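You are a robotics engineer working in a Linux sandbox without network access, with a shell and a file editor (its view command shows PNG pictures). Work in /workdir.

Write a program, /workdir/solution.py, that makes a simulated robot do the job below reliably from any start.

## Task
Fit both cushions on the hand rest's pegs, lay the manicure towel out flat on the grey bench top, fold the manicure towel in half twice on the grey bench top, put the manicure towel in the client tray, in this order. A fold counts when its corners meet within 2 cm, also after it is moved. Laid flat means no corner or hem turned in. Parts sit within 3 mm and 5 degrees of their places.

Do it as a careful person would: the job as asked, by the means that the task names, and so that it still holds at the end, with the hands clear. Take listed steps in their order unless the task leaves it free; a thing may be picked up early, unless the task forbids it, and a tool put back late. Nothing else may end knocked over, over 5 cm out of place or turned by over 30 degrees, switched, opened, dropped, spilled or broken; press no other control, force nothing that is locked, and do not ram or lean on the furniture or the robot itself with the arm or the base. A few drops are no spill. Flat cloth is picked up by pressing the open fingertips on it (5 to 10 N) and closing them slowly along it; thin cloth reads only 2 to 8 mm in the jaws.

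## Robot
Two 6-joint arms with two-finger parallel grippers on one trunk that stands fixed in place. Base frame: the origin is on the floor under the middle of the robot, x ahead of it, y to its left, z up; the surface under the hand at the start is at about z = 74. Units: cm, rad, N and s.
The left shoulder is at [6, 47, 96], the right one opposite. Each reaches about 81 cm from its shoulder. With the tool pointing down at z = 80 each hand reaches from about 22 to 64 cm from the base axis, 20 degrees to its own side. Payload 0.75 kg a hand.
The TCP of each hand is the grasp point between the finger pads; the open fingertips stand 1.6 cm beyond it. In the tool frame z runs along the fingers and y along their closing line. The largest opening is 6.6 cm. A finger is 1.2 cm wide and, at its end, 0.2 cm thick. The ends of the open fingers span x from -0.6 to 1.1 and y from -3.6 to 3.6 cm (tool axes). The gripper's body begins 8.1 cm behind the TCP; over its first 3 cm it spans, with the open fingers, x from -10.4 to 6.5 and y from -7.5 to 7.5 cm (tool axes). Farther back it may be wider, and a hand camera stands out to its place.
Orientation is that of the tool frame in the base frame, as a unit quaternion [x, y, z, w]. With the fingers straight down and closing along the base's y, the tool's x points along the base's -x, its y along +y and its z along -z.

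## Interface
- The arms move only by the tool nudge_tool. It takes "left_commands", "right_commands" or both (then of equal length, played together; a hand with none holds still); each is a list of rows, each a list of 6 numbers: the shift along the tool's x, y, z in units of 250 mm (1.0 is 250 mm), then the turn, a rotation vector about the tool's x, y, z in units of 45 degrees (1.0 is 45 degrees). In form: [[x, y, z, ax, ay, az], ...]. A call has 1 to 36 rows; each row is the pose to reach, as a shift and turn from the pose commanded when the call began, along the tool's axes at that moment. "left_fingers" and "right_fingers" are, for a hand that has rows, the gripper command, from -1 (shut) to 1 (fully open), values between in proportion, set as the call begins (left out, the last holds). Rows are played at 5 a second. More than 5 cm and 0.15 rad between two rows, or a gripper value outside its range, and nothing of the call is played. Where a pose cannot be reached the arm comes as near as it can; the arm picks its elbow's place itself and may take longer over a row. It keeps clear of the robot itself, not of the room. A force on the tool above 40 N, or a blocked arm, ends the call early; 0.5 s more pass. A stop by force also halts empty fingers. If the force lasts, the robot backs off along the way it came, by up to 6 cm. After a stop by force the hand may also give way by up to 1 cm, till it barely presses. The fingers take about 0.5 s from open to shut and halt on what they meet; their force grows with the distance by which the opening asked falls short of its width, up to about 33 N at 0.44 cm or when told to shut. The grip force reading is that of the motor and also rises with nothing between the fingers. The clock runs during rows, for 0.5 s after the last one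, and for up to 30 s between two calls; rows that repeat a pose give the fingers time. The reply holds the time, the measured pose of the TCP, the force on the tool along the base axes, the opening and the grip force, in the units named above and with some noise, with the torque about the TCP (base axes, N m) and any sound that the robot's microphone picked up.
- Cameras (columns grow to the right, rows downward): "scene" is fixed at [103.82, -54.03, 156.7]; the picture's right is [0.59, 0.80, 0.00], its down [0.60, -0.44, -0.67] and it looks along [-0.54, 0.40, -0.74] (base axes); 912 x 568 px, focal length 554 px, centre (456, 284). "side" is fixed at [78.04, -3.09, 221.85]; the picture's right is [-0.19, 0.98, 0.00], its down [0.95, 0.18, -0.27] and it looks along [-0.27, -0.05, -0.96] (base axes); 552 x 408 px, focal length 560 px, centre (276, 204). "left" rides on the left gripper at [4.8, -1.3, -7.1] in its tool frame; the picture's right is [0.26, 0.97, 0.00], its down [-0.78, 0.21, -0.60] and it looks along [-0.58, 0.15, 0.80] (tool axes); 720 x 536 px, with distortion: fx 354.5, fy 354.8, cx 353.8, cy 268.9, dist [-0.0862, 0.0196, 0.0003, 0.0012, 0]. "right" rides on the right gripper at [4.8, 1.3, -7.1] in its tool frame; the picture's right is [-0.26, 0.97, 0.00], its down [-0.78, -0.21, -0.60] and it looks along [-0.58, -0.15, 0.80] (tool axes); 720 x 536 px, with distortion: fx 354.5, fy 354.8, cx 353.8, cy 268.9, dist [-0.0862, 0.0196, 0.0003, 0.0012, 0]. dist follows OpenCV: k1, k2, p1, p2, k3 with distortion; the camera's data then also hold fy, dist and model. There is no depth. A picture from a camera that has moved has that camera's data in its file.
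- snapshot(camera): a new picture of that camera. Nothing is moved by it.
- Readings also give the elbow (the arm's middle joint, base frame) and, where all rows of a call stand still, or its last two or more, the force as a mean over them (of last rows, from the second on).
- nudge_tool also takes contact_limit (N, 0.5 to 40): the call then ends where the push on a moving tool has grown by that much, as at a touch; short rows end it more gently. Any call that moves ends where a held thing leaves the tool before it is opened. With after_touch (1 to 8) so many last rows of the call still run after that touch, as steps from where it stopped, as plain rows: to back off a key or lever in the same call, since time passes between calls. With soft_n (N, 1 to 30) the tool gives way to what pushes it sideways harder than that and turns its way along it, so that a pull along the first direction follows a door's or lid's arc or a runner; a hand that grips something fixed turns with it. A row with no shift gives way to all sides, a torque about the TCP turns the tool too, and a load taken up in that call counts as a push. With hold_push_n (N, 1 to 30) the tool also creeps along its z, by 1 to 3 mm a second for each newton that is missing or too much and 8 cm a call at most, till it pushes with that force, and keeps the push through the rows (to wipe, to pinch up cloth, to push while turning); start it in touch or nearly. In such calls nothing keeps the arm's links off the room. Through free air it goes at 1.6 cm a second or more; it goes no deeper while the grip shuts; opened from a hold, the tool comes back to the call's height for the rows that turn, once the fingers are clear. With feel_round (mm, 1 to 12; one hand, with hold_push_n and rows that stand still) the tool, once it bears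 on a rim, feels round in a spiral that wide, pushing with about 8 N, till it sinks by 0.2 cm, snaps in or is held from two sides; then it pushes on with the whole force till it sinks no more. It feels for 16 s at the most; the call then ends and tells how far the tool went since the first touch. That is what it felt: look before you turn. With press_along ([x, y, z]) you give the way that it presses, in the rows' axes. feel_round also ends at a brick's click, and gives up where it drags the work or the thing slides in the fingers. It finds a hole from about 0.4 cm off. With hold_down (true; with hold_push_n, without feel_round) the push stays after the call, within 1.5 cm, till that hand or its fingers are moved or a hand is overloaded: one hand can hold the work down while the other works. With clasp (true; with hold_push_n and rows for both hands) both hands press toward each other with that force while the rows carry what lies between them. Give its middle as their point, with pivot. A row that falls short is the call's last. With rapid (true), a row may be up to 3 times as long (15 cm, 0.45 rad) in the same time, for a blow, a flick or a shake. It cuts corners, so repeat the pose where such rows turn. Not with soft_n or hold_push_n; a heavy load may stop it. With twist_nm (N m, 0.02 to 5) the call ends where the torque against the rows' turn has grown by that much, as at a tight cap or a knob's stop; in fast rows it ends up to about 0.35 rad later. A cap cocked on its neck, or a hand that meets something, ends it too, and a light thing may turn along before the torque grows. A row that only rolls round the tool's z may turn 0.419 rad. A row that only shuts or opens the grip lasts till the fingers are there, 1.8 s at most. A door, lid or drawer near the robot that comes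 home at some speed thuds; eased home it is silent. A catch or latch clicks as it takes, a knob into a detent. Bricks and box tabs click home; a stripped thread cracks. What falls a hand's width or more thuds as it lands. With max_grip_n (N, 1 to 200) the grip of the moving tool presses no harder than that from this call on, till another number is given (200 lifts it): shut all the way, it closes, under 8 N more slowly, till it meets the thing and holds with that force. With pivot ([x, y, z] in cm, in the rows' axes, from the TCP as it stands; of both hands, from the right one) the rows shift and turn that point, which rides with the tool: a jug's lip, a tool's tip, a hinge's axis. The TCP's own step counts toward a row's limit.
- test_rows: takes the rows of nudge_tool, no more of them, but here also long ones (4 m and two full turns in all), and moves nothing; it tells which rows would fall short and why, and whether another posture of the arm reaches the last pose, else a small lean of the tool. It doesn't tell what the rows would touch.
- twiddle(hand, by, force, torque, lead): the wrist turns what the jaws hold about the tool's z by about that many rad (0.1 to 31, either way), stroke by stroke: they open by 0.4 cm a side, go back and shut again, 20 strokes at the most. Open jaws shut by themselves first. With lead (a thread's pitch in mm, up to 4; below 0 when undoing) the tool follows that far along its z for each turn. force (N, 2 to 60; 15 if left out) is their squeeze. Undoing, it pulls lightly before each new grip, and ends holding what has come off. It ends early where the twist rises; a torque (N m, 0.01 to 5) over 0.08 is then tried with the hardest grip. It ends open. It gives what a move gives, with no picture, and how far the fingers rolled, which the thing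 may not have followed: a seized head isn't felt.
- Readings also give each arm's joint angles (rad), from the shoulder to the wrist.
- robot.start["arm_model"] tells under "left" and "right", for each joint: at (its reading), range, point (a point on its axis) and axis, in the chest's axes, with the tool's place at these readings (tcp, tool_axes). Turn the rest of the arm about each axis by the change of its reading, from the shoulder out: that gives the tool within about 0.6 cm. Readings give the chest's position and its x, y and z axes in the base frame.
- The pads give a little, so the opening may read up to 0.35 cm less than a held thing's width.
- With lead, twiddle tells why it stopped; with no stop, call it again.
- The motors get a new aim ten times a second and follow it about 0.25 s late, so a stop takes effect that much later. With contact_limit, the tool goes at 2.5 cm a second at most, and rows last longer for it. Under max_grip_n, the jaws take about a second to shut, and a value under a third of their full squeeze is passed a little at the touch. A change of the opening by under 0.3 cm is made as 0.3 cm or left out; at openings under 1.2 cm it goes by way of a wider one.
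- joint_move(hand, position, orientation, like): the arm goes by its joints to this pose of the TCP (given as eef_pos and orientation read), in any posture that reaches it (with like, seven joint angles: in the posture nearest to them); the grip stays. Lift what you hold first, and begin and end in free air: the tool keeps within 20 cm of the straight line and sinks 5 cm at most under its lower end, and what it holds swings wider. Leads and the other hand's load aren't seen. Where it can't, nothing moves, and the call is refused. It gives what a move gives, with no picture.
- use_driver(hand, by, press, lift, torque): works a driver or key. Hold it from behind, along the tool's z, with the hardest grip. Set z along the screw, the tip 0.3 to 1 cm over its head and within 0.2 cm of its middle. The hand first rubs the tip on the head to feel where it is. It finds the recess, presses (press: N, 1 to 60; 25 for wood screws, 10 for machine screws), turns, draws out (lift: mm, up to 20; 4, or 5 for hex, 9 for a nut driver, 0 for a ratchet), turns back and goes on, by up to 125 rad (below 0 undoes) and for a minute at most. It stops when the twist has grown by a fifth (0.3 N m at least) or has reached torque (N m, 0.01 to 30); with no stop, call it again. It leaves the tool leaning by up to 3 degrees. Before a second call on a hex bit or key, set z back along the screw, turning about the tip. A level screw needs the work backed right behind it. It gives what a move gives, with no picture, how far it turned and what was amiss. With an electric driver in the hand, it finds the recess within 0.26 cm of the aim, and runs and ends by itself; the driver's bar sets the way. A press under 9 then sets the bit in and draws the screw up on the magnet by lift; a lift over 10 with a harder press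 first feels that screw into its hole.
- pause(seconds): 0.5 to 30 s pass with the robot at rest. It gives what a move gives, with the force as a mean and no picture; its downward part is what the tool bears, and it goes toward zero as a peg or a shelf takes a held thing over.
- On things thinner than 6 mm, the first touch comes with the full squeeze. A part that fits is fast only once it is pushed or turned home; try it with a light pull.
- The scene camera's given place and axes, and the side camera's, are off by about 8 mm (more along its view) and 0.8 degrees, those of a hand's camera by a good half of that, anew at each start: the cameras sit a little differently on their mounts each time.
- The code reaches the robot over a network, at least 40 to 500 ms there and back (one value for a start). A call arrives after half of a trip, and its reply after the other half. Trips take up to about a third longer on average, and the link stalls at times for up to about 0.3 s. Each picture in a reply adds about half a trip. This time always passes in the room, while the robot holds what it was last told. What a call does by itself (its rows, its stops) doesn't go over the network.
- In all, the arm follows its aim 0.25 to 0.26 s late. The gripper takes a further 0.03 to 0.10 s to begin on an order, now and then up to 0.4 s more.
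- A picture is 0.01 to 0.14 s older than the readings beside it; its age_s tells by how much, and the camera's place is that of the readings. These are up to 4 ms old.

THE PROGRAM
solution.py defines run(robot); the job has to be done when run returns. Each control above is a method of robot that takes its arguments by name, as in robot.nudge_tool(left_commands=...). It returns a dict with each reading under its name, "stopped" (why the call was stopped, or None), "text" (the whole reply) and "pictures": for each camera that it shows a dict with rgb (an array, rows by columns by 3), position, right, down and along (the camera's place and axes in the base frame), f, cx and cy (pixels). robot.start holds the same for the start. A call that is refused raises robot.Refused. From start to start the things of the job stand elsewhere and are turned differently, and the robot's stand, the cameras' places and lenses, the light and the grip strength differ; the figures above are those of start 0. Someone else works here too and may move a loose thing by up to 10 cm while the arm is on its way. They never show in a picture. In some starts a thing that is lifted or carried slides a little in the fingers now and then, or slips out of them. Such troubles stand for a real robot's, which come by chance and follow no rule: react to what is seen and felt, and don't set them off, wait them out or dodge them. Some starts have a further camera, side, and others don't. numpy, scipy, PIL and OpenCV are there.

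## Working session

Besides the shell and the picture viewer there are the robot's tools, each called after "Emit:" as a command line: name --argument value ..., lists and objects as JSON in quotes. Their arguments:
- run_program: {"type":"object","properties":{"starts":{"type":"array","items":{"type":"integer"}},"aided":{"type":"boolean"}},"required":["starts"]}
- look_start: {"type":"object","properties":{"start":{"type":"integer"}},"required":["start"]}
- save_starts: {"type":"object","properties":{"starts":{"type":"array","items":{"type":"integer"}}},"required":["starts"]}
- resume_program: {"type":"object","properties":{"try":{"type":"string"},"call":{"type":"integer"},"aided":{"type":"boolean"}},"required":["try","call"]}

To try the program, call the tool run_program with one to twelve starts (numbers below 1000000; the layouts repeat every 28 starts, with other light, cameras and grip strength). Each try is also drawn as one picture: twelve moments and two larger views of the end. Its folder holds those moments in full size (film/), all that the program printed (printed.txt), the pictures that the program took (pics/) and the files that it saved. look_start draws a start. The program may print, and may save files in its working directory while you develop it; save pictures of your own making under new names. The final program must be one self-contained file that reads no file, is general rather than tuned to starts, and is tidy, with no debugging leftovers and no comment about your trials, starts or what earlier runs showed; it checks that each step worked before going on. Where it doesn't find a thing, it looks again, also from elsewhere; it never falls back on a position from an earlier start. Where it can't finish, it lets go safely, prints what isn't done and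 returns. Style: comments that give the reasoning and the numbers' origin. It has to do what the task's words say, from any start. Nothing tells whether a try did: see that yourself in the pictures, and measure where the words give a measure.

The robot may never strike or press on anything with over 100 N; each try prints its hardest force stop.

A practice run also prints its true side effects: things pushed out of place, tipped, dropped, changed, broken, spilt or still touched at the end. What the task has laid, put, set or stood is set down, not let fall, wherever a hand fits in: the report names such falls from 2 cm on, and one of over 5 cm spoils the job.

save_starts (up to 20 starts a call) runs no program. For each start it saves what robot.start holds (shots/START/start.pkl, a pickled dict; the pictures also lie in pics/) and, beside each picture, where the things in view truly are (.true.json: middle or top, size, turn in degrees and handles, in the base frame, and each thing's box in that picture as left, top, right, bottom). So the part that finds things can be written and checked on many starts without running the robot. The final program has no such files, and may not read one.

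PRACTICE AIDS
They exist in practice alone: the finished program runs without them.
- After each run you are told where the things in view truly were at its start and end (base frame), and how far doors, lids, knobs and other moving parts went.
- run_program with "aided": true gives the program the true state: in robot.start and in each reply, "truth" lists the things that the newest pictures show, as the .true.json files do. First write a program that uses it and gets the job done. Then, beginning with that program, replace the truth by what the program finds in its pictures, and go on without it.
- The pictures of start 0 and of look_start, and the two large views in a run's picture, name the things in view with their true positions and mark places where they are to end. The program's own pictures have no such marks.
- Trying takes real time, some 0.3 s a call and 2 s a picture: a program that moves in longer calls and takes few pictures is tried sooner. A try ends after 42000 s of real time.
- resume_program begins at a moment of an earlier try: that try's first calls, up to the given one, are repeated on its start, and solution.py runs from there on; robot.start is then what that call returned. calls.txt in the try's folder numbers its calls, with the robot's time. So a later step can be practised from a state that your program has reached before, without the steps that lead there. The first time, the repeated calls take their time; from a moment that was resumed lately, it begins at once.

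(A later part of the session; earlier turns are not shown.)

```bash
cd /workdir && ls && wc -l src/*.py && cat b.sh && cat dev/m1.py && cat dev/f.py && cat dev/h.py
```

```text
__pycache__
b.sh
crop.sh
dev
l.sh
last.sh
m.sh
mont.py
old
p.sh
pics
r.sh
runs
shots
show_truth.py
solution.py
src
start0
v
z.sh
    32 src/10_head.py
   153 src/20_geometry.py
    86 src/30_arm.py
   185 src/40_vision.py
   253 src/50_rig.py
   160 src/60_survey.py
   269 src/70_cushions.py
   211 src/75_room.py
   226 src/80_cloth.py
   172 src/82_sight.py
   356 src/85_spread.py
   203 src/87_fold.py
    44 src/88_tray.py
    53 src/90_run.py
  2403 total
#!/bin/bash
cd /workdir; cat src/[1-9]*.py "$@" > solution.py; python3 -m py_compile solution.py
# cushions and tray only; probes the stand
def stand_probe(rig):
    arm=rig.arms['left']; saved=arm.errors; e=rig.values['left joints']; rig.values['left joints']=0*e; arm.errors=0*e
    for y,h,lean,tilt in [(-4,0.5,l,0) for l in (0,-10,-20,-25,-30)]+[(-4,1.6,-25,0),(-4,4,-25,0),(-14.5,1,-7,-33),(-14.5,1,-7,-20),(-6,9,-7,0)]:
        def pose(x): return tip_pose(at_height((x,y),h),about_x(np.radians(tilt))@tool_axes(np.pi,np.radians(lean)))
        def test(x):
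            q0,q1=arm.joints(arm.read),arm.joints(pose(x))
            return probe(rig,{'left':[arm.pose_at(q0+s*(q1-q0)) for s in (.25,.5,.75)]+[pose(x).shifted([1,0,3]),pose(x)]})
        out=[]
        for x in np.arange(29,39,0.5):
            t=test(x); out.append('x' if 'short' in t and 'none' not in t.lower() and 'no row' not in t.lower() else '.')
            if x in (29,36) and lean==-25 and h==0.5: log(x,t)
        log(y,h,lean,tilt,''.join(out),''.join('x' if arm.ease(pose(x))<0 else '.' for x in np.arange(29,39,0.5)))
    rig.values['left joints']=e; arm.errors=saved
@guarded
def run(robot):
    rig=Rig(Counter(robot)); calibrate(rig); checkpoint(rig,'cal'); fit_cushions(rig); rig.park()
    room=Room(rig); checkpoint(rig,'cush',room=vars(room)); log('edge',room.edge,room.rest,room.sheet)
    if abs(room.rest[1]-20.5)<2 and room.edge<20: stand_probe(rig)
    view=rig.look('scene'); log('spots',len(towel_spots(view,4)))
    move_tray(rig,room,lambda:room.tray_aside,2.0); tw(rig,'tray aside')
    put_tray_back(rig,room,None); rig.park(); tw(rig,'end')
# dev wrapper for the whole job
def dist(c): return np.array([norm(c[i]-c[j]) for i,j in ((0,3),(1,2),(0,1),(3,2),(0,2),(1,3))])
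def tw(rig,tag='',cam='scene'):
    rig.look(cam); t=things(rig,'manicure towel'); y=things(rig,'client tray')
    head='%s n%d t%.0f w%.0f jaws %.2f %.2f'%(tag,rig.robot.n,rig.robot.__dict__.get('t',0),time.time()-_T0,*[rig.arms[h].opening for h in HANDS])
    if t and 'own_corners' in t[0]:
        c=np.array(t[0]['own_corners']); c2=c-[0,0,74]
        head+=' | '+' '.join('(%.1f %.1f %.1f)'%tuple(p) for p in c2)+' open %s top %.1f'%(t[0]['lies_open'],t[0]['top_z']-74)
        if dist(c).min()<6: head+=' D '+' '.join('%.2f'%d for d in dist(c))
    if y and tag in('tray aside','end'): head+=' tray '+str({k:v for k,v in y[0].items() if k in('centre','middle','turn','yaw','yaw_deg','turn_deg')})
    log(head)
OVER=[0,0]
class Abort(Exception): pass
def start_over(rig,room,trouble):
    log('OVER',trouble); tw(rig,'over'); OVER[0]+=1
    if OVER[0]>OVER[1]: raise Abort()
def reroom(d):
    r=Room.__new__(Room); r.__dict__.update(d); return r
_run=run
@guarded
def run(robot): _run(Counter(robot))
_ss=survey_sheet; _NS=[0]; LIMIT=[1000]
def survey_sheet(rig,place,**k):
    r=_ss(rig,place,**k); _NS[0]+=1
    if rig.robot.__dict__.get('t',0)>LIMIT[0]-200 and r[2]!=[]: raise Abort()
    return r
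_fp=fit_patch; _LAST=[0]
def fit_patch(*a,**k): _LAST[0]=_fp(*a,**k); return _LAST[0]
def lenient(f):
    def g(*a):
        try: return f(*a)
        except Failed as e:
            log('IGNORED',e)
            if _LAST[0].flaw>4: raise
            return _LAST[0]
    return g
survey_strip=lenient(survey_strip); survey_packet=lenient(survey_packet)
def start_over(rig,room,trouble):
    log('OVER',trouble); tw(rig,'over')
    if rig.robot.__dict__.get('t',0)>LIMIT[0]-520: raise Abort()
# dev harness
import pickle,time,base64,traceback
np.set_printoptions(precision=2,suppress=True,linewidth=200)
_TIMES=open('times.txt','w')
class Counter:
    def __init__(s,robot,n=0,start=None):
        s.r=robot; s.n=n; s.start=start or robot.start; s.Refused=robot.Refused; s.last=robot.start; s.truth={}; s.log=[]
    def __getattr__(s,k):
        f=getattr(s.r,k)
        def g(**a):
            s.n+=1; w=time.time(); r=f(**a); s.last=r; s.t=r.get('time',s.__dict__.get('t',0)); print(s.n,k,'%.1f %.1f'%(s.t,time.time()-w),file=_TIMES,flush=True)
            if r.get('stopped') and not a.get('feel_round'): print(f'   [{s.n}] STOP',r['stopped'])
            for key in r:
                if 'out of reach' in key: print(f'   [{s.n}]',key)
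            for l in r['text'].splitlines():
                if 'sound' in l or 'heard' in l: print(f'   [{s.n}]',l)
            for t in r.get('truth',[]) or []: s.truth[t['name'] if 'name' in t else str(t)[:20]]=t
            return r
        return g
_look=Rig.look
LOOKS=[]
def _look2(self,camera):
    v=_look(self,camera)
    LOOKS.append(dict(n=self.robot.n,camera=camera,pose=tuple(v.pose),given=tuple(v.given),grey=v.grey,truth=self.robot.last.get('truth'),hands={h:tuple(self.pose(h)) for h in HANDS},opening={h:self.arms[h].opening for h in HANDS}))
    pickle.dump(LOOKS,open('looks.pkl','wb'))
    return v
Rig.look=_look2
def checkpoint(rig,name,**extra):
    n=rig.robot.n
    st=dict(n=n,values=rig.values,greys=rig.greys,fixed=rig.fixed_cameras,extra=extra,
      more={k:v for k,v in rig.__dict__.items() if k not in ('robot','arms','fixed_cameras','priors','sightings','greys','values','first_views')},
      arms={h:{k:(('P',)+tuple(v) if isinstance(v,Pose) else v) for k,v in a.__dict__.items()} for h,a in rig.arms.items()})
    pickle.dump(st,open(f'cp_{name}.pkl','wb')); name.isdigit() or log(f'== checkpoint {name} call {n}')
def restore(robot,blob):
    st=pickle.loads(base64.b64decode(blob)); rig=Rig.__new__(Rig)
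    rig.robot=Counter(robot,st['n']); rig.values=st['values']; rig.greys=st['greys']; rig.fixed_cameras=st['fixed']; rig.priors={}; rig.sightings=[]; rig.arms={}
    rig.__dict__.update(st['more'])
    for h,d in st['arms'].items():
        a=Arm.__new__(Arm); a.__dict__.update({k:(Pose(*v[1:]) if isinstance(v,tuple) and len(v) and isinstance(v[0],str) else v) for k,v in d.items()}); rig.arms[h]=a
    for h,a in rig.arms.items(): a.errors=rig.values[h+' joints']
    return rig,st['extra']
def show_cal(rig):
    for k,v in rig.values.items(): log(k,np.degrees(v) if 'joints' in k else (np.r_[v[:3],np.degrees(v[3:])] if len(v)==6 else np.r_[v[:2],np.degrees(v[2])]))
    log('res',np.array([np.median(abs(f(rig.values,1))) for _,f in rig.sightings]))
_LOG=open('log.txt','w')
def log(*a): print(*a,file=_LOG,flush=True)
def things(rig,name): return [t for t in (rig.robot.last.get('truth') or []) if t['name']==name]

def guarded(f):
    def g(robot):
        try: f(robot)
        except Exception as e: log(traceback.format_exc()); print('EXC',repr(e))
    return g
def tw(rig,tag='',cam='scene'):
    v=rig.look(cam); t=things(rig,'manicure towel')
    if t: log(tag,'n',rig.robot.n,'corners',t[0]['own_corners'],'open',t[0]['lies_open'],'top',t[0]['top_z'],'jaws',[rig.arms[h].opening for h in HANDS],'tips',rig.tips('left'),rig.tips('right'))
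    checkpoint(rig,str(rig.robot.n))
    return np.array(t[0]['own_corners']) if t else None
import copy
def probe(rig,paths):
    arms=copy.deepcopy(rig.arms)
    call={h+'_commands':rig.rows(h,p) for h,p in paths.items()}
    rig.arms=arms
    r=rig.robot.r.test_rows(**call); return r['text'] if isinstance(r,dict) else r
_T0=time.time()
def clock(rig,tag=''): log('clock',tag,'wall %.0f sim %.0f n %d'%(time.time()-_T0,getattr(rig.robot,'__dict__').get('t',0),rig.robot.n))
```

```bash
cd /workdir && ./b.sh dev/h.py dev/f.py dev/m1.py && cat src/10_head.py src/20_geometry.py src/30_arm.py src/40_vision.py
```

```text
"""Fit two cushions on a hand rest, spread a towel, fold it twice and put it in the tray.

Units are cm, rad and N unless a name says degrees; all places are in the base frame.
"""
from collections import namedtuple
from itertools import chain

import cv2
import numpy as np
from scipy.ndimage import distance_transform_edt, gaussian_filter1d, map_coordinates
from scipy.spatial.transform import Rotation

HANDS = ("left", "right")
BENCH_Z = 74.0          # given height of the work surface
MAX_OPENING = 6.6       # given
TIP = np.array([0.35, 0.0, 1.6])    # the middle between the fingertips, in the tool frame

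# Sizes of the things, measured in close pictures of them.
REST_HALF = (9.0, 3.2)  # half length and half width over the legs
PLATE_TOP = 5.0         # the plate's height over the bench
PEG_HEIGHT = 1.2
SEAT_OFFSET = 4.5       # from the rest's middle to the middle of each pair of pegs
CUSHION = (8.6, 5.2, 3.6)
TOWEL_LONG, TOWEL_SHORT = 39.8, 27.6
TRAY_HALF = (14.0, 11.0)
TRAY_RIM, TRAY_FLOOR = 2.2, 0.4


class Failed(Exception):
    """A step did not work; the text says what was seen."""


# ---------------------------------------------------------------- geometry

UP = np.array([0.0, 0.0, 1.0])


class Pose(namedtuple("Pose", "p R")):
    """A place and a rotation matrix."""

    def __matmul__(self, other):
        return Pose(self.p + self.R @ other.p, self.R @ other.R)

    def inverse(self):
        return Pose(-self.R.T @ self.p, self.R.T)

    def apply(self, points):
        return np.asarray(points, float) @ self.R.T + self.p

    def shifted(self, by):
        return Pose(self.p + by, self.R)

    def towards(self, other, share):
        turn = rotvec(self.R.T @ other.R)
        return Pose(self.p + share * (other.p - self.p), self.R @ rotation(share * turn))


def rotation(vector):
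    return cv2.Rodrigues(np.asarray(vector, float))[0]


def rotvec(matrix):
    return Rotation.from_matrix(matrix).as_rotvec()


def about_x(angle):
    c, s = np.cos(angle), np.sin(angle)
    return np.array([[1, 0, 0], [0, c, -s], [0, s, c]])


def about_y(angle):
    c, s = np.cos(angle), np.sin(angle)
    return np.array([[c, 0, s], [0, 1, 0], [-s, 0, c]])


def about_z(angle):
    c, s = np.cos(angle), np.sin(angle)
    return np.array([[c, -s, 0], [s, c, 0], [0, 0, 1]])


def small_pose(six):
    """The pose given by a shift and a rotation vector."""
    return Pose(np.asarray(six[:3], float), rotation(six[3:]))


def flat_pose(place, z=BENCH_Z):
    """The pose of a thing that stands at (x, y, yaw)."""
    return Pose(np.array([place[0], place[1], z]), about_z(place[2]))


def tool_axes(heading, lean=0.0):
    """Fingers down, then leaning by `lean` toward `heading`, the way the hand camera looks.

    The closing line stays level, so both fingertips meet a level surface together.
    """
    return about_z(heading) @ about_y(np.pi - lean)


def tip_pose(point, axes):
    """The TCP pose that puts the middle between the fingertips at a point."""
    return Pose(np.asarray(point, float) - axes @ TIP, axes)


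def at_height(xy, height):
    return np.array([xy[0], xy[1], BENCH_Z + height])


def norm(vector):
    return np.linalg.norm(vector, axis=-1)


def unit(vector):
    return vector / np.maximum(norm(vector), 1e-9)[..., None]


def direction(angle):
    return np.array([np.cos(angle), np.sin(angle)])


def angle_of(vector):
    return np.arctan2(vector[1], vector[0])


def wrap(angle, period=2 * np.pi):
    return (angle + period / 2) % period - period / 2


def grid(*axes):
    return np.stack(np.meshgrid(*axes, indexing="ij"), -1).reshape(-1, len(axes)).astype(float)


def box_distance(points, half):
    """Signed distance of points from a box round the origin."""
    beyond = np.abs(points) - half
    return norm(np.maximum(beyond, 0)) + np.minimum(beyond.max(-1), 0)


def hull_distance(corners, points):
    """Signed distance of 2-D points from the convex hull of some corners."""
    hull = corners[cv2.convexHull(corners.astype(np.float32), returnPoints=False)[:, 0]]
    edges = np.roll(hull, -1, 0) - hull
    normals = unit(np.c_[edges[:, 1], -edges[:, 0]])
    return (points @ normals.T - (hull * normals).sum(1)).max(1)


def robust_fit(groups, values, priors, scales, rounds=6):
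    """Gauss-Newton fit with Cauchy weights; changes the blocks named in `priors`.

    groups: (names, function) pairs, the function giving residuals for `values`.
    priors: name -> (mean, spread).  scales: the residual sizes still trusted, coarse to fine.
    """
    span, size = {}, 0
    for name in priors:
        span[name] = slice(size, size + len(values[name]))
        size += len(values[name])
    mean = np.concatenate([np.broadcast_to(priors[n][0], len(values[n])) for n in priors])
    spread = np.concatenate([np.broadcast_to(priors[n][1], len(values[n])) for n in priors])
    for scale in scales:
        for _ in range(rounds):
            now = np.concatenate([values[n] for n in priors])
            normal, slope = np.diag(spread ** -2.0), (now - mean) / spread ** 2
            for names, function in groups:
                misfit = function(values, scale)
                columns, jacobian = [], []
                for name in (n for n in names if n in span):
                    for k in range(len(values[name])):
                        nudged = values[name].copy()
                        nudged[k] += 1e-5
                        change = (function({**values, name: nudged}, scale) - misfit) / 1e-5
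                        jacobian.append(np.where(np.abs(change) < 1e4, change, 0))
                        columns.append(span[name].start + k)
                if not columns or not len(misfit):
                    continue
                # Points of one outline share their errors: it counts as 20 points at most.
                weight = min(1, 20 / len(misfit)) / (scale ** 2 + misfit ** 2)
                jacobian = np.array(jacobian)
                normal[np.ix_(columns, columns)] += (jacobian * weight) @ jacobian.T
                slope[columns] += (jacobian * weight) @ misfit
            step = -np.linalg.solve(normal, slope)
            for name in priors:
                values[name] = values[name] + step[span[name]]
            if step @ normal @ step < 0.01:
                break


# ---------------------------------------------------------------- the arms

# How far each joint (waist to wrist roll) stays behind its command, a little under the dead
# band that the joint readings show, so that making up for it does not overshoot.
FRICTION = np.array([0.0025, 0.016, 0.004, 0.002, 0.003, 0.002])
ROW_SHIFT, ROW_TURN = 3.2, 0.10     # the limits of 5 cm and 0.15 rad, less room for FRICTION
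MAX_ROWS = 36
# The robot keeps these outermost points of a gripper's body in front of its own stand, whose
# face is at x = 18.3 up to z = 86 (found with test_rows).
BODY = np.array([[-11.9, 0, -8.1], [6.5, 0, -8.1], [0, 7.5, -8.1], [0, -7.5, -8.1]])
STAND_X, STAND_Z = 18.3, 86.0


class Arm:
    """Closed-form kinematics of one arm, and the state of its command."""

    def __init__(self, name, start):
        self.name = name
        model = start["arm_model"][name]
        points = np.array(model["point"])
        self.shoulder = points[1] + start["chest position"]
        upper = points[3] - points[1]
        self.upper, self.fore = norm(upper), norm(points[5] - points[3])
        self.hand = norm(model["tcp"] - points[5])
        self.bend = np.arctan2(norm(upper[:2]), upper[2]) - model["at"][1]
        self.limits = np.delete(np.array(model["range"]), 2, axis=0)
        self.update(start)
        self.mount = self.read.inverse() @ camera_pose(start["pictures"][name])
        self.aim = self.joints(self.read)   # the joint readings last asked for
        self.lag = np.zeros(6)              # what the command adds to them against friction
        self.errors = np.zeros(8)           # of its readings, as last fitted (see joint_errors)
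        self.pressing = False               # True while something keeps the tool from its aim

    def update(self, reply):
        self.read = Pose(np.array(reply[self.name + "_eef_pos"]),
                         Rotation.from_quat(reply[self.name + "_orientation"]).as_matrix())
        self.opening = reply[self.name + "_opening"]
        self.force = np.array(reply[self.name + "_wrist_force"])

    def links(self, q):
        """Elbow, wrist and tool pose at joint angles q."""
        plane = about_z(q[0])
        elbow = self.shoulder + self.upper * plane @ about_y(q[1] + self.bend)[:, 2]
        forearm = plane @ about_y(q[1] + q[2])
        wrist = elbow + self.fore * forearm[:, 2]
        axes = forearm @ about_z(q[3]) @ about_y(q[4]) @ about_z(q[5])
        return elbow, wrist, Pose(wrist + self.hand * axes[:, 2], axes)

    def pose_at(self, q):
        return self.links(q)[2]

    def joints(self, pose):
        """Joint angles for a pose, elbow up; the arm is stretched toward one out of reach."""
        to_wrist = pose.p - self.hand * pose.R[:, 2] - self.shoulder
        span = min(norm(to_wrist), self.upper + self.fore - 1e-6)
        slope = np.arctan2(norm(to_wrist[:2]), to_wrist[2])
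        spread = (self.upper ** 2 - self.fore ** 2) / span
        upper = slope - np.arccos(np.clip((span + spread) / (2 * self.upper), -1, 1))
        fore = slope + np.arccos(np.clip((span - spread) / (2 * self.fore), -1, 1))
        waist, shoulder = angle_of(to_wrist), upper - self.bend
        wrist = (about_z(waist) @ about_y(fore)).T @ pose.R
        return np.array([waist, shoulder, fore - shoulder, angle_of(wrist[:2, 2]),
                         np.arccos(np.clip(wrist[2, 2], -1, 1)),
                         np.arctan2(wrist[2, 1], -wrist[2, 0])])

    def joint_errors(self, q, errors):
        """True minus read joint angles: six offsets, and sag of shoulder and elbow."""
        reach = np.sin(q[1] + self.bend) * self.upper + np.sin(q[1] + q[2]) * self.fore
        return errors[:6] + np.array([0, errors[6], errors[7], 0, 0, 0]) * (reach - 50) / 50

    def true_pose(self, read, errors):
        q = self.joints(read)
        return self.pose_at(q + self.joint_errors(q, errors))

    def ease(self, pose):
        """How comfortably the arm holds a pose: below 0 it cannot, from 1 on with room to spare."""
        q = self.joints(pose)
        stretch = self.upper + self.fore - norm(pose.p - self.hand * pose.R[:, 2] - self.shoulder)
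        room = np.minimum(q - self.limits[:, 0], self.limits[:, 1] - q).min()
        body = self.pose_at(q - self.joint_errors(q, self.errors)).apply(BODY)
        in_front = (body[:, 0] - STAND_X + np.maximum(body[:, 2] - STAND_Z, 0)).min()
        # Near a straight wrist (q[4] = 0) the forearm would have to spin, so that is kept off.
        return min((stretch - 1.0) / 3.0, (room - 0.15) / 0.2, (q[4] - 0.2) / 0.3,
                   (1.9 - abs(q[3])) / 0.6, in_front / 1.5)


# ---------------------------------------------------------------- pictures

# A colour's excess over grey as a weighted sum of red, green and blue.  It is linear, so
# its half-way point across a blurred edge is the edge itself.
TINTS = {"cushion": (-0.6, 1.0, -0.4), "brass": (0.5, 0.5, -1.0), "towel": (0.4, -1.0, 0.6)}
DARK = 58       # fingers and deep shadows stay under this brightness; the bench is over 100
WORK_AREA = grid(np.arange(36, 70), np.arange(-60, 40), [BENCH_Z])  # mostly bare bench


def camera_pose(picture):
    axes = np.array([picture["right"], picture["down"], picture["along"]]).T
    return Pose(np.array(picture["position"], float), Rotation.from_matrix(axes).as_matrix())


class View:
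    """One picture with its lens, its pose and its colours balanced on the grey bench."""

    def __init__(self, camera, picture, grey=None):
        self.camera = camera
        self.given = self.pose = camera_pose(picture)
        self.focal = np.array([picture["f"], picture.get("fy", picture["f"])])
        self.centre = np.array([picture["cx"], picture["cy"]])
        self.dist = np.array(picture.get("dist", np.zeros(5)), float)
        rgb = np.asarray(picture["rgb"], np.float32)
        self.size = np.array(rgb.shape[1::-1])
        self.grey = self.bench_colour(rgb) if grey is None else grey
        self.rgb = rgb / self.grey
        smooth = cv2.GaussianBlur(self.rgb, (0, 0), 1.0)
        self.brightness = smooth.mean(-1)
        # Log ratios to green do not change with shade; the 6 calms the noise in the dark.
        logs = np.log(smooth + 6)
        self.red, self.blue = logs[..., 0] - logs[..., 1], logs[..., 2] - logs[..., 1]
        self.fingers = np.zeros(self.brightness.shape, np.uint8)

    def mark_fingers(self, tool, opening):
        """Note where the camera's own fingers show, with a margin."""
        for sign in (-1, 1):
            finger = np.r_[grid([-0.3, 1.0], [-0.1, 0.3], [1.7]), grid([-2.5, 2.3], [0.2, 3.0], [-4.5])]
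            pixels = self.pixels(tool.apply((finger + [0, opening / 2, 0]) * [1, sign, 1]))[0]
            cv2.fillConvexPoly(self.fingers, cv2.convexHull(pixels.astype(np.int32)), 1)

    def bench_colour(self, rgb):
        pixels, seen = self.pixels(WORK_AREA)
        u, v = pixels[seen].round().astype(int).T
        colours = cv2.GaussianBlur(rgb, (0, 0), 1.5)[v, u]
        colours = colours[colours.mean(1) > DARK]
        if len(colours) < 100:
            return np.ones(3, np.float32)
        return np.median(colours / colours.mean(1, keepdims=True), 0)

    def distort(self, ideal):
        k1, k2, p1, p2, k3 = self.dist
        x, y = ideal[..., 0], ideal[..., 1]
        r2 = np.minimum(x * x + y * y, 4)
        gain = 1 + r2 * (k1 + r2 * (k2 + r2 * k3))
        return np.stack([x * gain + 2 * p1 * x * y + p2 * (r2 + 2 * x * x),
                         y * gain + p1 * (r2 + 2 * y * y) + 2 * p2 * x * y], -1)

    def ideal(self, pixels):
        """Pixels as x/z and y/z of their rays, free of distortion."""
        seen = (np.asarray(pixels, float) - self.centre) / self.focal
        ideal = seen.copy()
        for _ in range(8):
            ideal += seen - self.distort(ideal)
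        return ideal

    def pixels(self, points):
        """Where points show, and whether that is inside the picture."""
        local = self.pose.inverse().apply(points)
        pixels = self.distort(local[..., :2] / np.maximum(local[..., 2:], 1e-3))
        pixels = pixels * self.focal + self.centre
        return pixels, (local[..., 2] > 0) & ((pixels >= 1) & (pixels < self.size - 2)).all(-1)

    def rays(self, pixels):
        ideal = self.ideal(pixels)
        return np.concatenate([ideal, np.ones_like(ideal[..., :1])], -1) @ self.pose.R.T

    def on_plane(self, pixels, height):
        """x and y of what pixels show, if it lies at a height over the bench."""
        rays = self.rays(pixels)
        drop = (BENCH_Z + height - self.pose.p[2]) / np.minimum(rays[..., 2:], -1e-3)
        return (self.pose.p + rays * drop)[..., :2]

    def mask(self, kind):
        """Pixels of one material; the bounds lie about half way from grey to its colour.

        As (red, blue) the towel is near (0.2, 0.33), a cushion (-0.29, -0.18), brass
        (0.25, -0.72) and the wooden floor (0.16, -0.26).
        """
        if kind == "towel":
            found = (self.red + self.blue > 0.22) & (self.blue > 0.1)
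            found &= (self.fingers == 0) | (self.brightness > DARK)     # the fingers mirror it
        elif kind == "cushion":
            found = (self.red < -0.08) & (self.blue < -0.03) & (self.red + self.blue < -0.16)
            found &= self.red < 0.6 * self.blue
        else:
            found = self.blue + 0.6 * self.red < -0.27
        return cv2.morphologyEx(found.astype(np.uint8), cv2.MORPH_OPEN, np.ones((3, 3), np.uint8))

    def contours(self, kind):
        found = cv2.findContours(self.mask(kind), cv2.RETR_EXTERNAL, cv2.CHAIN_APPROX_NONE)[0]
        return [c[:, 0].astype(float) for c in found if len(c) >= 30]

    def outline(self, kind, contour):
        """A contour moved onto the colour edge, and which of its points are true edges.

        Points next to a finger, a deep shadow or the picture's border are not.
        """
        tint = cv2.GaussianBlur(self.rgb @ np.float32(TINTS[kind]), (0, 0), 0.7)
        points, outward = snap_to_edge(contour, tint)
        true = sample(self.brightness, points + 5 * outward) > DARK
        return points, true & ((contour > 4) & (contour < self.size - 5)).all(1)

    def edge_points(self, kind, contours, hiding=None):
        """Up to about 200 true edge points of some contours, in ideal coordinates.

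        Points next to a material that may be hiding this one are left out.
        """
        outlines = [self.outline(kind, contour) for contour in contours]
        points = np.concatenate([np.zeros((0, 2))] + [p[true] for p, true in outlines])
        if hiding:
            points = points[sample(cv2.dilate(self.mask(hiding), np.ones((17, 17))), points) == 0]
        return self.ideal(points[::1 + len(points) // 200])


def sample(image, pixels):
    return map_coordinates(image, [pixels[..., 1], pixels[..., 0]], order=1, mode="nearest")


def snap_to_edge(contour, image):
    """Contour points moved to where the image falls off outward, and that outward direction."""
    points = gaussian_filter1d(contour, 1.5, axis=0, mode="wrap")
    along = unit(np.roll(points, -2, 0) - np.roll(points, 2, 0))
    outward = np.c_[-along[:, 1], along[:, 0]]
    steps = np.arange(-5, 5.1, 0.5)
    middles = (steps[1:] + steps[:-1]) / 2
    profile = sample(image, points[:, None] + steps[:, None] * outward[:, None])
    fall = np.maximum(-np.diff(profile), 0) * np.exp(-(middles / 4) ** 2)
    fall = np.maximum(fall - 0.4 * fall.max(1, keepdims=True), 0)
    offset = (fall * middles).sum(1) / (fall.sum(1) + 1e-9)
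    return points + offset[:, None] * outward, outward


def fingertip_shape():
    """The last 3.6 cm of both open fingers in the tool frame, as fitted to their outline."""
    return [np.r_[grid([-0.14, 0.86], side * (MAX_OPENING / 2 + np.array([0, 0.18])), [1.6]),
                  grid([-1.37, 1.58], side * (MAX_OPENING / 2 + np.array([0.33, 1.72])), [-2.0])]
            for side in (-1, 1)]


def rest_shape():
    """Plate and legs as boxes; the legs stand 3 mm lower than the plate, on 1 mm of felt."""
    length, width = REST_HALF
    legs = [grid([end * (length - 0.55), end * length], [-width, width], [0.1, PLATE_TOP - 0.3])
            for end in (-1, 1)]
    return [grid([-length, length], [-2.66, 2.66], [PLATE_TOP - 0.45, PLATE_TOP])] + legs


def cushion_shape():
    """A box with rounded corners and a domed top, as fitted to its outline."""
    half, height, corner, top, foot = np.array([4.27, 2.56]), 3.86, 0.92, 1.44, 0.26
    quarter = np.linspace(0, np.pi / 2, 5)
    rings = [(top * (1 - np.cos(a)), height - top * (1 - np.sin(a))) for a in quarter]
    rings += [(0, foot), (foot, 0)]
    points = [np.r_[sign * (half - corner + (corner - inset) * direction(a)), z]
              for inset, z in rings for a in quarter for sign in grid([-1, 1], [-1, 1])]
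    return [np.array(points)]


FINGERTIP_SHAPE, REST_SHAPE, CUSHION_SHAPE = fingertip_shape(), rest_shape(), cushion_shape()


def outline_misfit(shape, in_camera, points, scale):
    """Distances, in hand-camera pixels, of edge points from the outline of convex parts."""
    distances = []
    for part in shape:
        local = in_camera.apply(part)
        distances.append(hull_distance(local[:, :2] / np.maximum(local[:, 2:], 0.5), points))
    distances = 355 * np.array(distances)
    if scale > 2:
        return distances.min(0)
    # Close to the fit any part's edge will do: a leg's face can mirror the bench and vanish.
    return distances[np.abs(distances).argmin(0), np.arange(len(points))]
```

Emit:
run_program --starts '[57,58,63,70,71,72,73,74,75,76,77,78]' --aided true

```text
start 57: the program ran to its end; ended at 213 s after 153 calls; force stops 0; side effects: none; picture: runs/087_start57/film.png
truly, at the start (base frame, cm): cushion middle [37.7, 29.3, 75.8], turned -80.0 degrees; cushion middle [32.2, 17.8, 75.8], turned 97.0 degrees; manicure towel middle [41.0, -19.2, 76.0], its own corners [[39.1, -11.8, 74.1], [30.5, -22.7, 75.0], [48.6, -20.8, 74.1], [40.2, -11.8, 75.8]], 25% lying open; grey bench top top [53.0, -15.0, 74.0], turned -90.0 degrees; tray top [53.2, -54.3, 74.4], turned -70.0 degrees; hand rest middle [49.0, 19.5, 77.1], turned -90.0 degrees
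truly, at the end (base frame, cm): cushion middle [49.2, 23.9, 80.8], turned -91.0 degrees; cushion middle [49.0, 14.9, 80.8], turned -91.0 degrees; manicure towel middle [41.0, -19.2, 76.0], its own corners [[39.1, -11.8, 74.1], [30.5, -22.7, 75.0], [48.6, -20.8, 74.1], [40.2, -11.8, 75.8]], 25% lying open; grey bench top top [53.0, -15.0, 74.0], turned -90.0 degrees; tray top [53.3, -54.9, 74.4], turned -72.0 degrees; hand rest middle [49.1, 19.4, 77.1], turned -91.0 degrees; client tray middle [53.3, -54.9, 75.1], turned -72.0 degrees

start 58: the program ran to its end; ended at 256 s after 173 calls; force stops 0; side effects: none; picture: runs/087_start58/film.png
truly, at the start (base frame, cm): cushion middle [38.0, 26.8, 75.8], turned 59.0 degrees; cushion middle [38.1, 14.2, 75.8], turned 75.0 degrees; manicure towel middle [42.0, -11.8, 75.9], its own corners [[38.0, -5.8, 74.1], [32.5, -16.1, 75.2], [48.1, -14.2, 74.1], [38.7, -5.1, 75.8]], 26% lying open; grey bench top top [58.0, -10.0, 74.0], turned -90.0 degrees; tray top [59.0, -42.1, 74.4], turned -92.0 degrees; hand rest middle [54.0, 24.5, 77.1], turned -90.0 degrees
truly, at the end (base frame, cm): cushion middle [54.1, 19.9, 80.8], turned -91.0 degrees; cushion middle [54.1, 29.0, 80.8], turned -91.0 degrees; manicure towel middle [42.0, -11.8, 75.9], its own corners [[38.0, -5.8, 74.1], [32.5, -16.1, 75.2], [48.1, -14.2, 74.1], [38.7, -5.1, 75.8]], 26% lying open; grey bench top top [58.0, -10.0, 74.0], turned -90.0 degrees; tray top [60.2, -42.0, 74.4], turned -95.0 degrees; hand rest middle [54.1, 24.4, 77.1], turned -91.0 degrees; client tray middle [60.2, -42.0, 75.1], turned -95.0 degrees
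Trying again: the cushion is not to be seen in the fingers

start 63: the program ran to its end; ended at 264 s after 169 calls; force stops 0; side effects: none; picture: runs/087_start63/film.png
truly, at the start (base frame, cm): cushion middle [32.0, 28.7, 75.8], turned -72.0 degrees; cushion middle [36.6, 6.5, 75.8], turned -4.0 degrees; manicure towel middle [37.4, -17.9, 76.1], its own corners [[38.6, -9.6, 74.1], [26.7, -15.4, 75.0], [45.4, -26.3, 74.1], [40.7, -11.5, 76.3]], 26% lying open; grey bench top top [48.0, -10.0, 74.0], turned -90.0 degrees; tray top [48.5, -47.3, 74.4], turned -93.0 degrees; hand rest middle [44.0, 24.5, 77.1], turned -90.0 degrees
truly, at the end (base frame, cm): cushion middle [44.1, 20.1, 80.8], turned 90.0 degrees; cushion middle [44.1, 29.0, 80.8], turned -90.0 degrees; manicure towel middle [36.4, -17.7, 75.7], its own corners [[38.5, -9.3, 74.1], [26.4, -13.5, 75.3], [40.1, -29.0, 74.1], [44.3, -14.3, 75.7]], 27% lying open; grey bench top top [48.0, -10.0, 74.0], turned -90.0 degrees; tray top [48.9, -47.1, 74.4], turned -95.0 degrees; hand rest middle [44.1, 24.5, 77.1], turned -90.0 degrees; client tray middle [48.9, -47.1, 75.1], turned -95.0 degrees

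start 70: the program ran to its end; ended at 249 s after 150 calls; force stops 0; side effects: none; picture: runs/087_start70/film.png
truly, at the start (base frame, cm): cushion middle [30.4, 45.4, 75.8], turned -99.0 degrees; cushion middle [31.5, 12.8, 75.8], turned 128.0 degrees; manicure towel middle [34.5, -4.7, 75.8], its own corners [[36.3, 2.1, 74.1], [24.9, -1.0, 75.3], [41.0, -12.9, 74.1], [38.4, 1.3, 76.1]], 23% lying open; grey bench top top [43.0, -5.0, 74.0], turned -90.0 degrees; tray top [41.3, -44.5, 74.4], turned -80.0 degrees; hand rest middle [39.0, 29.5, 77.1], turned -90.0 degrees; client tray middle [41.3, -44.5, 75.1], turned -80.0 degrees
truly, at the end (base frame, cm): cushion middle [39.9, 33.3, 80.8], turned -89.0 degrees; cushion middle [40.1, 24.3, 80.8], turned 91.0 degrees; manicure towel middle [34.5, -4.7, 75.8], its own corners [[36.3, 2.1, 74.1], [24.9, -1.0, 75.3], [41.0, -12.9, 74.1], [38.4, 1.3, 76.1]], 23% lying open; grey bench top top [43.0, -5.0, 74.0], turned -90.0 degrees; tray top [42.0, -44.2, 74.4], turned -82.0 degrees; hand rest middle [39.9, 28.8, 77.1], turned -89.0 degrees; client tray middle [42.0, -44.2, 75.1], turned -82.0 degrees
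Trying again: the hand rest has been moved
   [131] right hand out of reach, approached as far as the arm can

start 71: the program ran to its end; ended at 238 s after 155 calls; force stops 0; side effects: none; picture: runs/087_start71/film.png
truly, at the start (base frame, cm): cushion middle [44.1, 28.9, 75.8], turned -171.0 degrees; cushion middle [43.7, 7.0, 75.8], turned 19.0 degrees; manicure towel middle [50.1, -12.1, 75.8], its own corners [[50.0, -4.2, 74.2], [40.6, -13.0, 75.4], [56.6, -15.9, 74.1], [49.3, -4.7, 76.0]], 24% lying open; grey bench top top [58.0, -15.0, 74.0], turned -90.0 degrees; tray top [50.9, -52.1, 74.4], turned -99.0 degrees; hand rest middle [54.0, 19.5, 77.1], turned -90.0 degrees; client tray middle [50.9, -52.1, 75.1], turned -99.0 degrees
truly, at the end (base frame, cm): cushion middle [54.1, 24.0, 80.8], turned 89.0 degrees; cushion middle [53.9, 15.0, 80.8], turned -91.0 degrees; manicure towel middle [50.1, -12.1, 75.8], its own corners [[50.0, -4.2, 74.2], [40.6, -13.0, 75.4], [56.6, -15.9, 74.1], [49.3, -4.7, 76.0]], 24% lying open; grey bench top top [58.0, -15.0, 74.0], turned -90.0 degrees; tray top [49.7, -51.8, 74.4], turned -101.0 degrees; client tray middle [49.7, -51.8, 75.1], turned -101.0 degrees; hand rest middle [54.0, 19.5, 77.1], turned -91.0 degrees

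start 72: the program ran to its end; ended at 265 s after 223 calls; force stops 0; side effects: none; picture: runs/087_start72/film.png
truly, at the start (base frame, cm): cushion middle [35.6, 34.5, 75.8], turned 93.0 degrees; cushion middle [37.9, 21.7, 75.8], turned 116.0 degrees; manicure towel middle [49.5, -3.2, 75.9], its own corners [[45.7, 2.6, 74.2], [39.5, -7.1, 74.2], [56.4, -4.1, 74.1], [46.5, 3.0, 76.0]], 27% lying open; grey bench top top [53.0, -5.0, 74.0], turned -90.0 degrees; tray top [52.5, -40.5, 74.4], turned -99.0 degrees; hand rest middle [49.0, 29.5, 77.1], turned -90.0 degrees
truly, at the end (base frame, cm): cushion middle [49.0, 24.9, 80.8], turned 89.0 degrees; cushion middle [49.2, 33.9, 80.8], turned 89.0 degrees; manicure towel middle [49.5, -3.2, 75.9], its own corners [[45.7, 2.6, 74.2], [39.5, -7.1, 74.2], [56.4, -4.1, 74.1], [46.5, 3.0, 76.0]], 27% lying open; grey bench top top [53.0, -5.0, 74.0], turned -90.0 degrees; tray top [52.7, -40.8, 74.4], turned -100.0 degrees; hand rest middle [49.1, 29.4, 77.1], turned -91.0 degrees; client tray middle [52.7, -40.8, 75.1], turned -100.0 degrees

start 73: the program ran to its end; ended at 231 s after 147 calls; force stops 0; side effects: none; picture: runs/087_start73/film.png
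truly, at the start (base frame, cm): cushion middle [38.9, 39.9, 75.8], turned 84.0 degrees; cushion middle [36.6, 7.0, 75.8], turned -131.0 degrees; manicure towel middle [52.7, -11.7, 75.9], its own corners [[54.7, -3.0, 74.1], [42.6, -9.9, 74.7], [59.4, -19.3, 74.1], [55.6, -5.0, 76.1]], 25% lying open; grey bench top top [58.0, -10.0, 74.0], turned -90.0 degrees; tray top [48.6, -38.6, 74.4], turned -101.0 degrees; client tray middle [48.6, -38.6, 75.1], turned -101.0 degrees; hand rest middle [54.0, 24.5, 77.1], turned -90.0 degrees
truly, at the end (base frame, cm): cushion middle [54.3, 19.9, 80.8], turned -91.0 degrees; cushion middle [54.4, 28.9, 80.8], turned 89.0 degrees; manicure towel middle [52.7, -11.7, 75.9], its own corners [[54.7, -3.0, 74.1], [42.6, -9.9, 74.7], [59.4, -19.3, 74.1], [55.6, -5.0, 76.1]], 25% lying open; grey bench top top [58.0, -10.0, 74.0], turned -90.0 degrees; tray top [48.7, -39.0, 74.4], turned -102.0 degrees; client tray middle [48.7, -39.0, 75.1], turned -102.0 degrees; hand rest middle [54.3, 24.4, 77.1], turned -91.0 degrees

start 74: the program ran to its end; ended at 205 s after 143 calls; force stops 0; side effects: none; picture: runs/087_start74/film.png
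truly, at the start (base frame, cm): cushion middle [41.6, 32.3, 75.8], turned -29.0 degrees; cushion middle [37.2, 12.2, 75.8], turned 7.0 degrees; manicure towel middle [42.3, -13.4, 75.9], its own corners [[38.3, -7.3, 74.2], [32.5, -17.7, 74.1], [48.9, -14.3, 74.1], [39.3, -7.2, 75.9]], 27% lying open; grey bench top top [58.0, -10.0, 74.0], turned -90.0 degrees; tray top [46.7, -46.9, 74.4], turned -72.0 degrees; hand rest middle [54.0, 24.5, 77.1], turned -90.0 degrees; client tray middle [46.7, -46.9, 75.1], turned -72.0 degrees
truly, at the end (base frame, cm): cushion middle [54.0, 29.0, 80.8], turned -90.0 degrees; cushion middle [54.0, 20.0, 80.8], turned -90.0 degrees; manicure towel middle [42.3, -13.4, 75.9], its own corners [[38.3, -7.3, 74.2], [32.5, -17.7, 74.1], [48.9, -14.3, 74.1], [39.3, -7.2, 75.9]], 27% lying open; grey bench top top [58.0, -10.0, 74.0], turned -90.0 degrees; tray top [47.0, -47.4, 74.4], turned -74.0 degrees; client tray middle [47.0, -47.4, 75.1], turned -74.0 degrees; hand rest middle [54.0, 24.5, 77.1], turned -90.0 degrees

start 75: the program ran to its end; ended at 195 s after 147 calls; force stops 0; side effects: none; picture: runs/087_start75/film.png
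truly, at the start (base frame, cm): cushion middle [39.3, 34.8, 75.8], turned 89.0 degrees; cushion middle [38.2, 11.8, 75.8], turned -70.0 degrees; manicure towel middle [37.9, -9.3, 75.8], its own corners [[37.7, -2.7, 74.2], [27.4, -11.8, 74.5], [40.8, -13.0, 74.6], [36.1, -3.0, 76.7]], 25% lying open; grey bench top top [53.0, -10.0, 74.0], turned -90.0 degrees; tray top [51.6, -36.5, 74.4], turned -88.0 degrees; hand rest middle [49.0, 24.5, 77.1], turned -90.0 degrees; client tray middle [51.6, -36.5, 75.1], turned -88.0 degrees
truly, at the end (base frame, cm): cushion middle [49.1, 29.0, 80.8], turned 89.0 degrees; cushion middle [48.9, 20.0, 80.8], turned -91.0 degrees; manicure towel middle [37.9, -9.3, 75.8], its own corners [[37.7, -2.7, 74.2], [27.4, -11.8, 74.5], [40.8, -13.0, 74.6], [36.1, -3.0, 76.7]], 25% lying open; grey bench top top [53.0, -10.0, 74.0], turned -90.0 degrees; tray top [51.9, -36.7, 74.4], turned -89.0 degrees; hand rest middle [49.0, 24.5, 77.1], turned -91.0 degrees; client tray middle [51.9, -36.7, 75.1], turned -89.0 degrees

start 76: the program ran to its end; ended at 176 s after 133 calls; force stops 0; side effects: none; picture: runs/087_start76/film.png
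truly, at the start (base frame, cm): cushion middle [36.1, 24.8, 75.8], turned 91.0 degrees; cushion middle [37.6, 4.5, 75.8], turned 2.0 degrees; manicure towel middle [40.0, -16.9, 76.1], its own corners [[40.9, -8.8, 74.1], [29.5, -14.5, 74.1], [45.6, -21.6, 74.1], [43.2, -10.3, 75.3]], 24% lying open; grey bench top top [53.0, -10.0, 74.0], turned -90.0 degrees; tray top [53.7, -35.9, 74.4], turned -86.0 degrees; hand rest middle [49.0, 24.5, 77.1], turned -90.0 degrees; client tray middle [53.7, -35.9, 75.1], turned -86.0 degrees
truly, at the end (base frame, cm): cushion middle [49.1, 28.9, 80.8], turned 90.0 degrees; cushion middle [49.1, 19.8, 80.8], turned -90.0 degrees; manicure towel middle [40.1, -16.2, 75.7], its own corners [[40.9, -8.8, 74.1], [29.5, -13.2, 74.1], [46.0, -21.0, 74.1], [44.6, -9.4, 74.8]], 23% lying open; grey bench top top [53.0, -10.0, 74.0], turned -90.0 degrees; tray top [54.0, -36.6, 74.4], turned -90.0 degrees; hand rest middle [49.1, 24.3, 77.1], turned -90.0 degrees; client tray middle [54.0, -36.6, 75.1], turned -90.0 degrees

start 77: the program ran to its end; ended at 264 s after 175 calls; force stops 0; side effects: none; picture: runs/087_start77/film.png
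truly, at the start (base frame, cm): cushion middle [41.1, 18.7, 75.8], turned -89.0 degrees; cushion middle [32.1, 18.7, 75.8], turned -64.0 degrees; manicure towel middle [45.2, -11.3, 76.1], its own corners [[45.1, -2.8, 74.1], [35.4, -12.1, 75.7], [54.4, -17.1, 74.1], [45.8, -3.5, 75.8]], 23% lying open; grey bench top top [58.0, -10.0, 74.0], turned -90.0 degrees; tray top [52.5, -45.1, 74.4], turned -105.0 degrees; hand rest middle [54.0, 24.5, 77.1], turned -90.0 degrees
truly, at the end (base frame, cm): cushion middle [54.2, 28.9, 80.8], turned -90.0 degrees; cushion middle [54.2, 20.0, 80.8], turned -90.0 degrees; manicure towel middle [45.2, -11.3, 76.1], its own corners [[45.1, -2.8, 74.1], [35.4, -12.1, 75.7], [54.4, -17.1, 74.1], [45.8, -3.5, 75.8]], 23% lying open; grey bench top top [58.0, -10.0, 74.0], turned -90.0 degrees; tray top [52.9, -45.7, 74.4], turned -108.0 degrees; hand rest middle [54.3, 24.4, 77.1], turned -90.0 degrees; client tray middle [52.9, -45.7, 75.1], turned -108.0 degrees

start 78: the program ran to its end; ended at 192 s after 132 calls; force stops 0; side effects: none; picture: runs/087_start78/film.png
truly, at the start (base frame, cm): cushion middle [33.2, 11.8, 75.8], turned -120.0 degrees; cushion middle [32.6, 28.6, 75.8], turned -8.0 degrees; manicure towel middle [38.3, -12.5, 75.7], its own corners [[35.8, -5.4, 74.1], [29.4, -18.4, 75.5], [43.2, -14.9, 74.1], [35.9, -5.9, 75.9]], 27% lying open; grey bench top top [53.0, -15.0, 74.0], turned -90.0 degrees; tray top [47.6, -45.9, 74.4], turned -100.0 degrees; hand rest middle [49.0, 19.5, 77.1], turned -90.0 degrees
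truly, at the end (base frame, cm): cushion middle [49.1, 15.0, 80.8], turned 90.0 degrees; cushion middle [49.0, 24.0, 80.8], turned -90.0 degrees; manicure towel middle [38.3, -12.5, 75.7], its own corners [[35.8, -5.4, 74.1], [29.4, -18.4, 75.5], [43.2, -14.9, 74.1], [35.9, -5.9, 75.9]], 27% lying open; grey bench top top [53.0, -15.0, 74.0], turned -90.0 degrees; tray top [47.9, -46.4, 74.4], turned -102.0 degrees; hand rest middle [49.0, 19.5, 77.1], turned -90.0 degrees; client tray middle [47.9, -46.4, 75.1], turned -102.0 degrees
```

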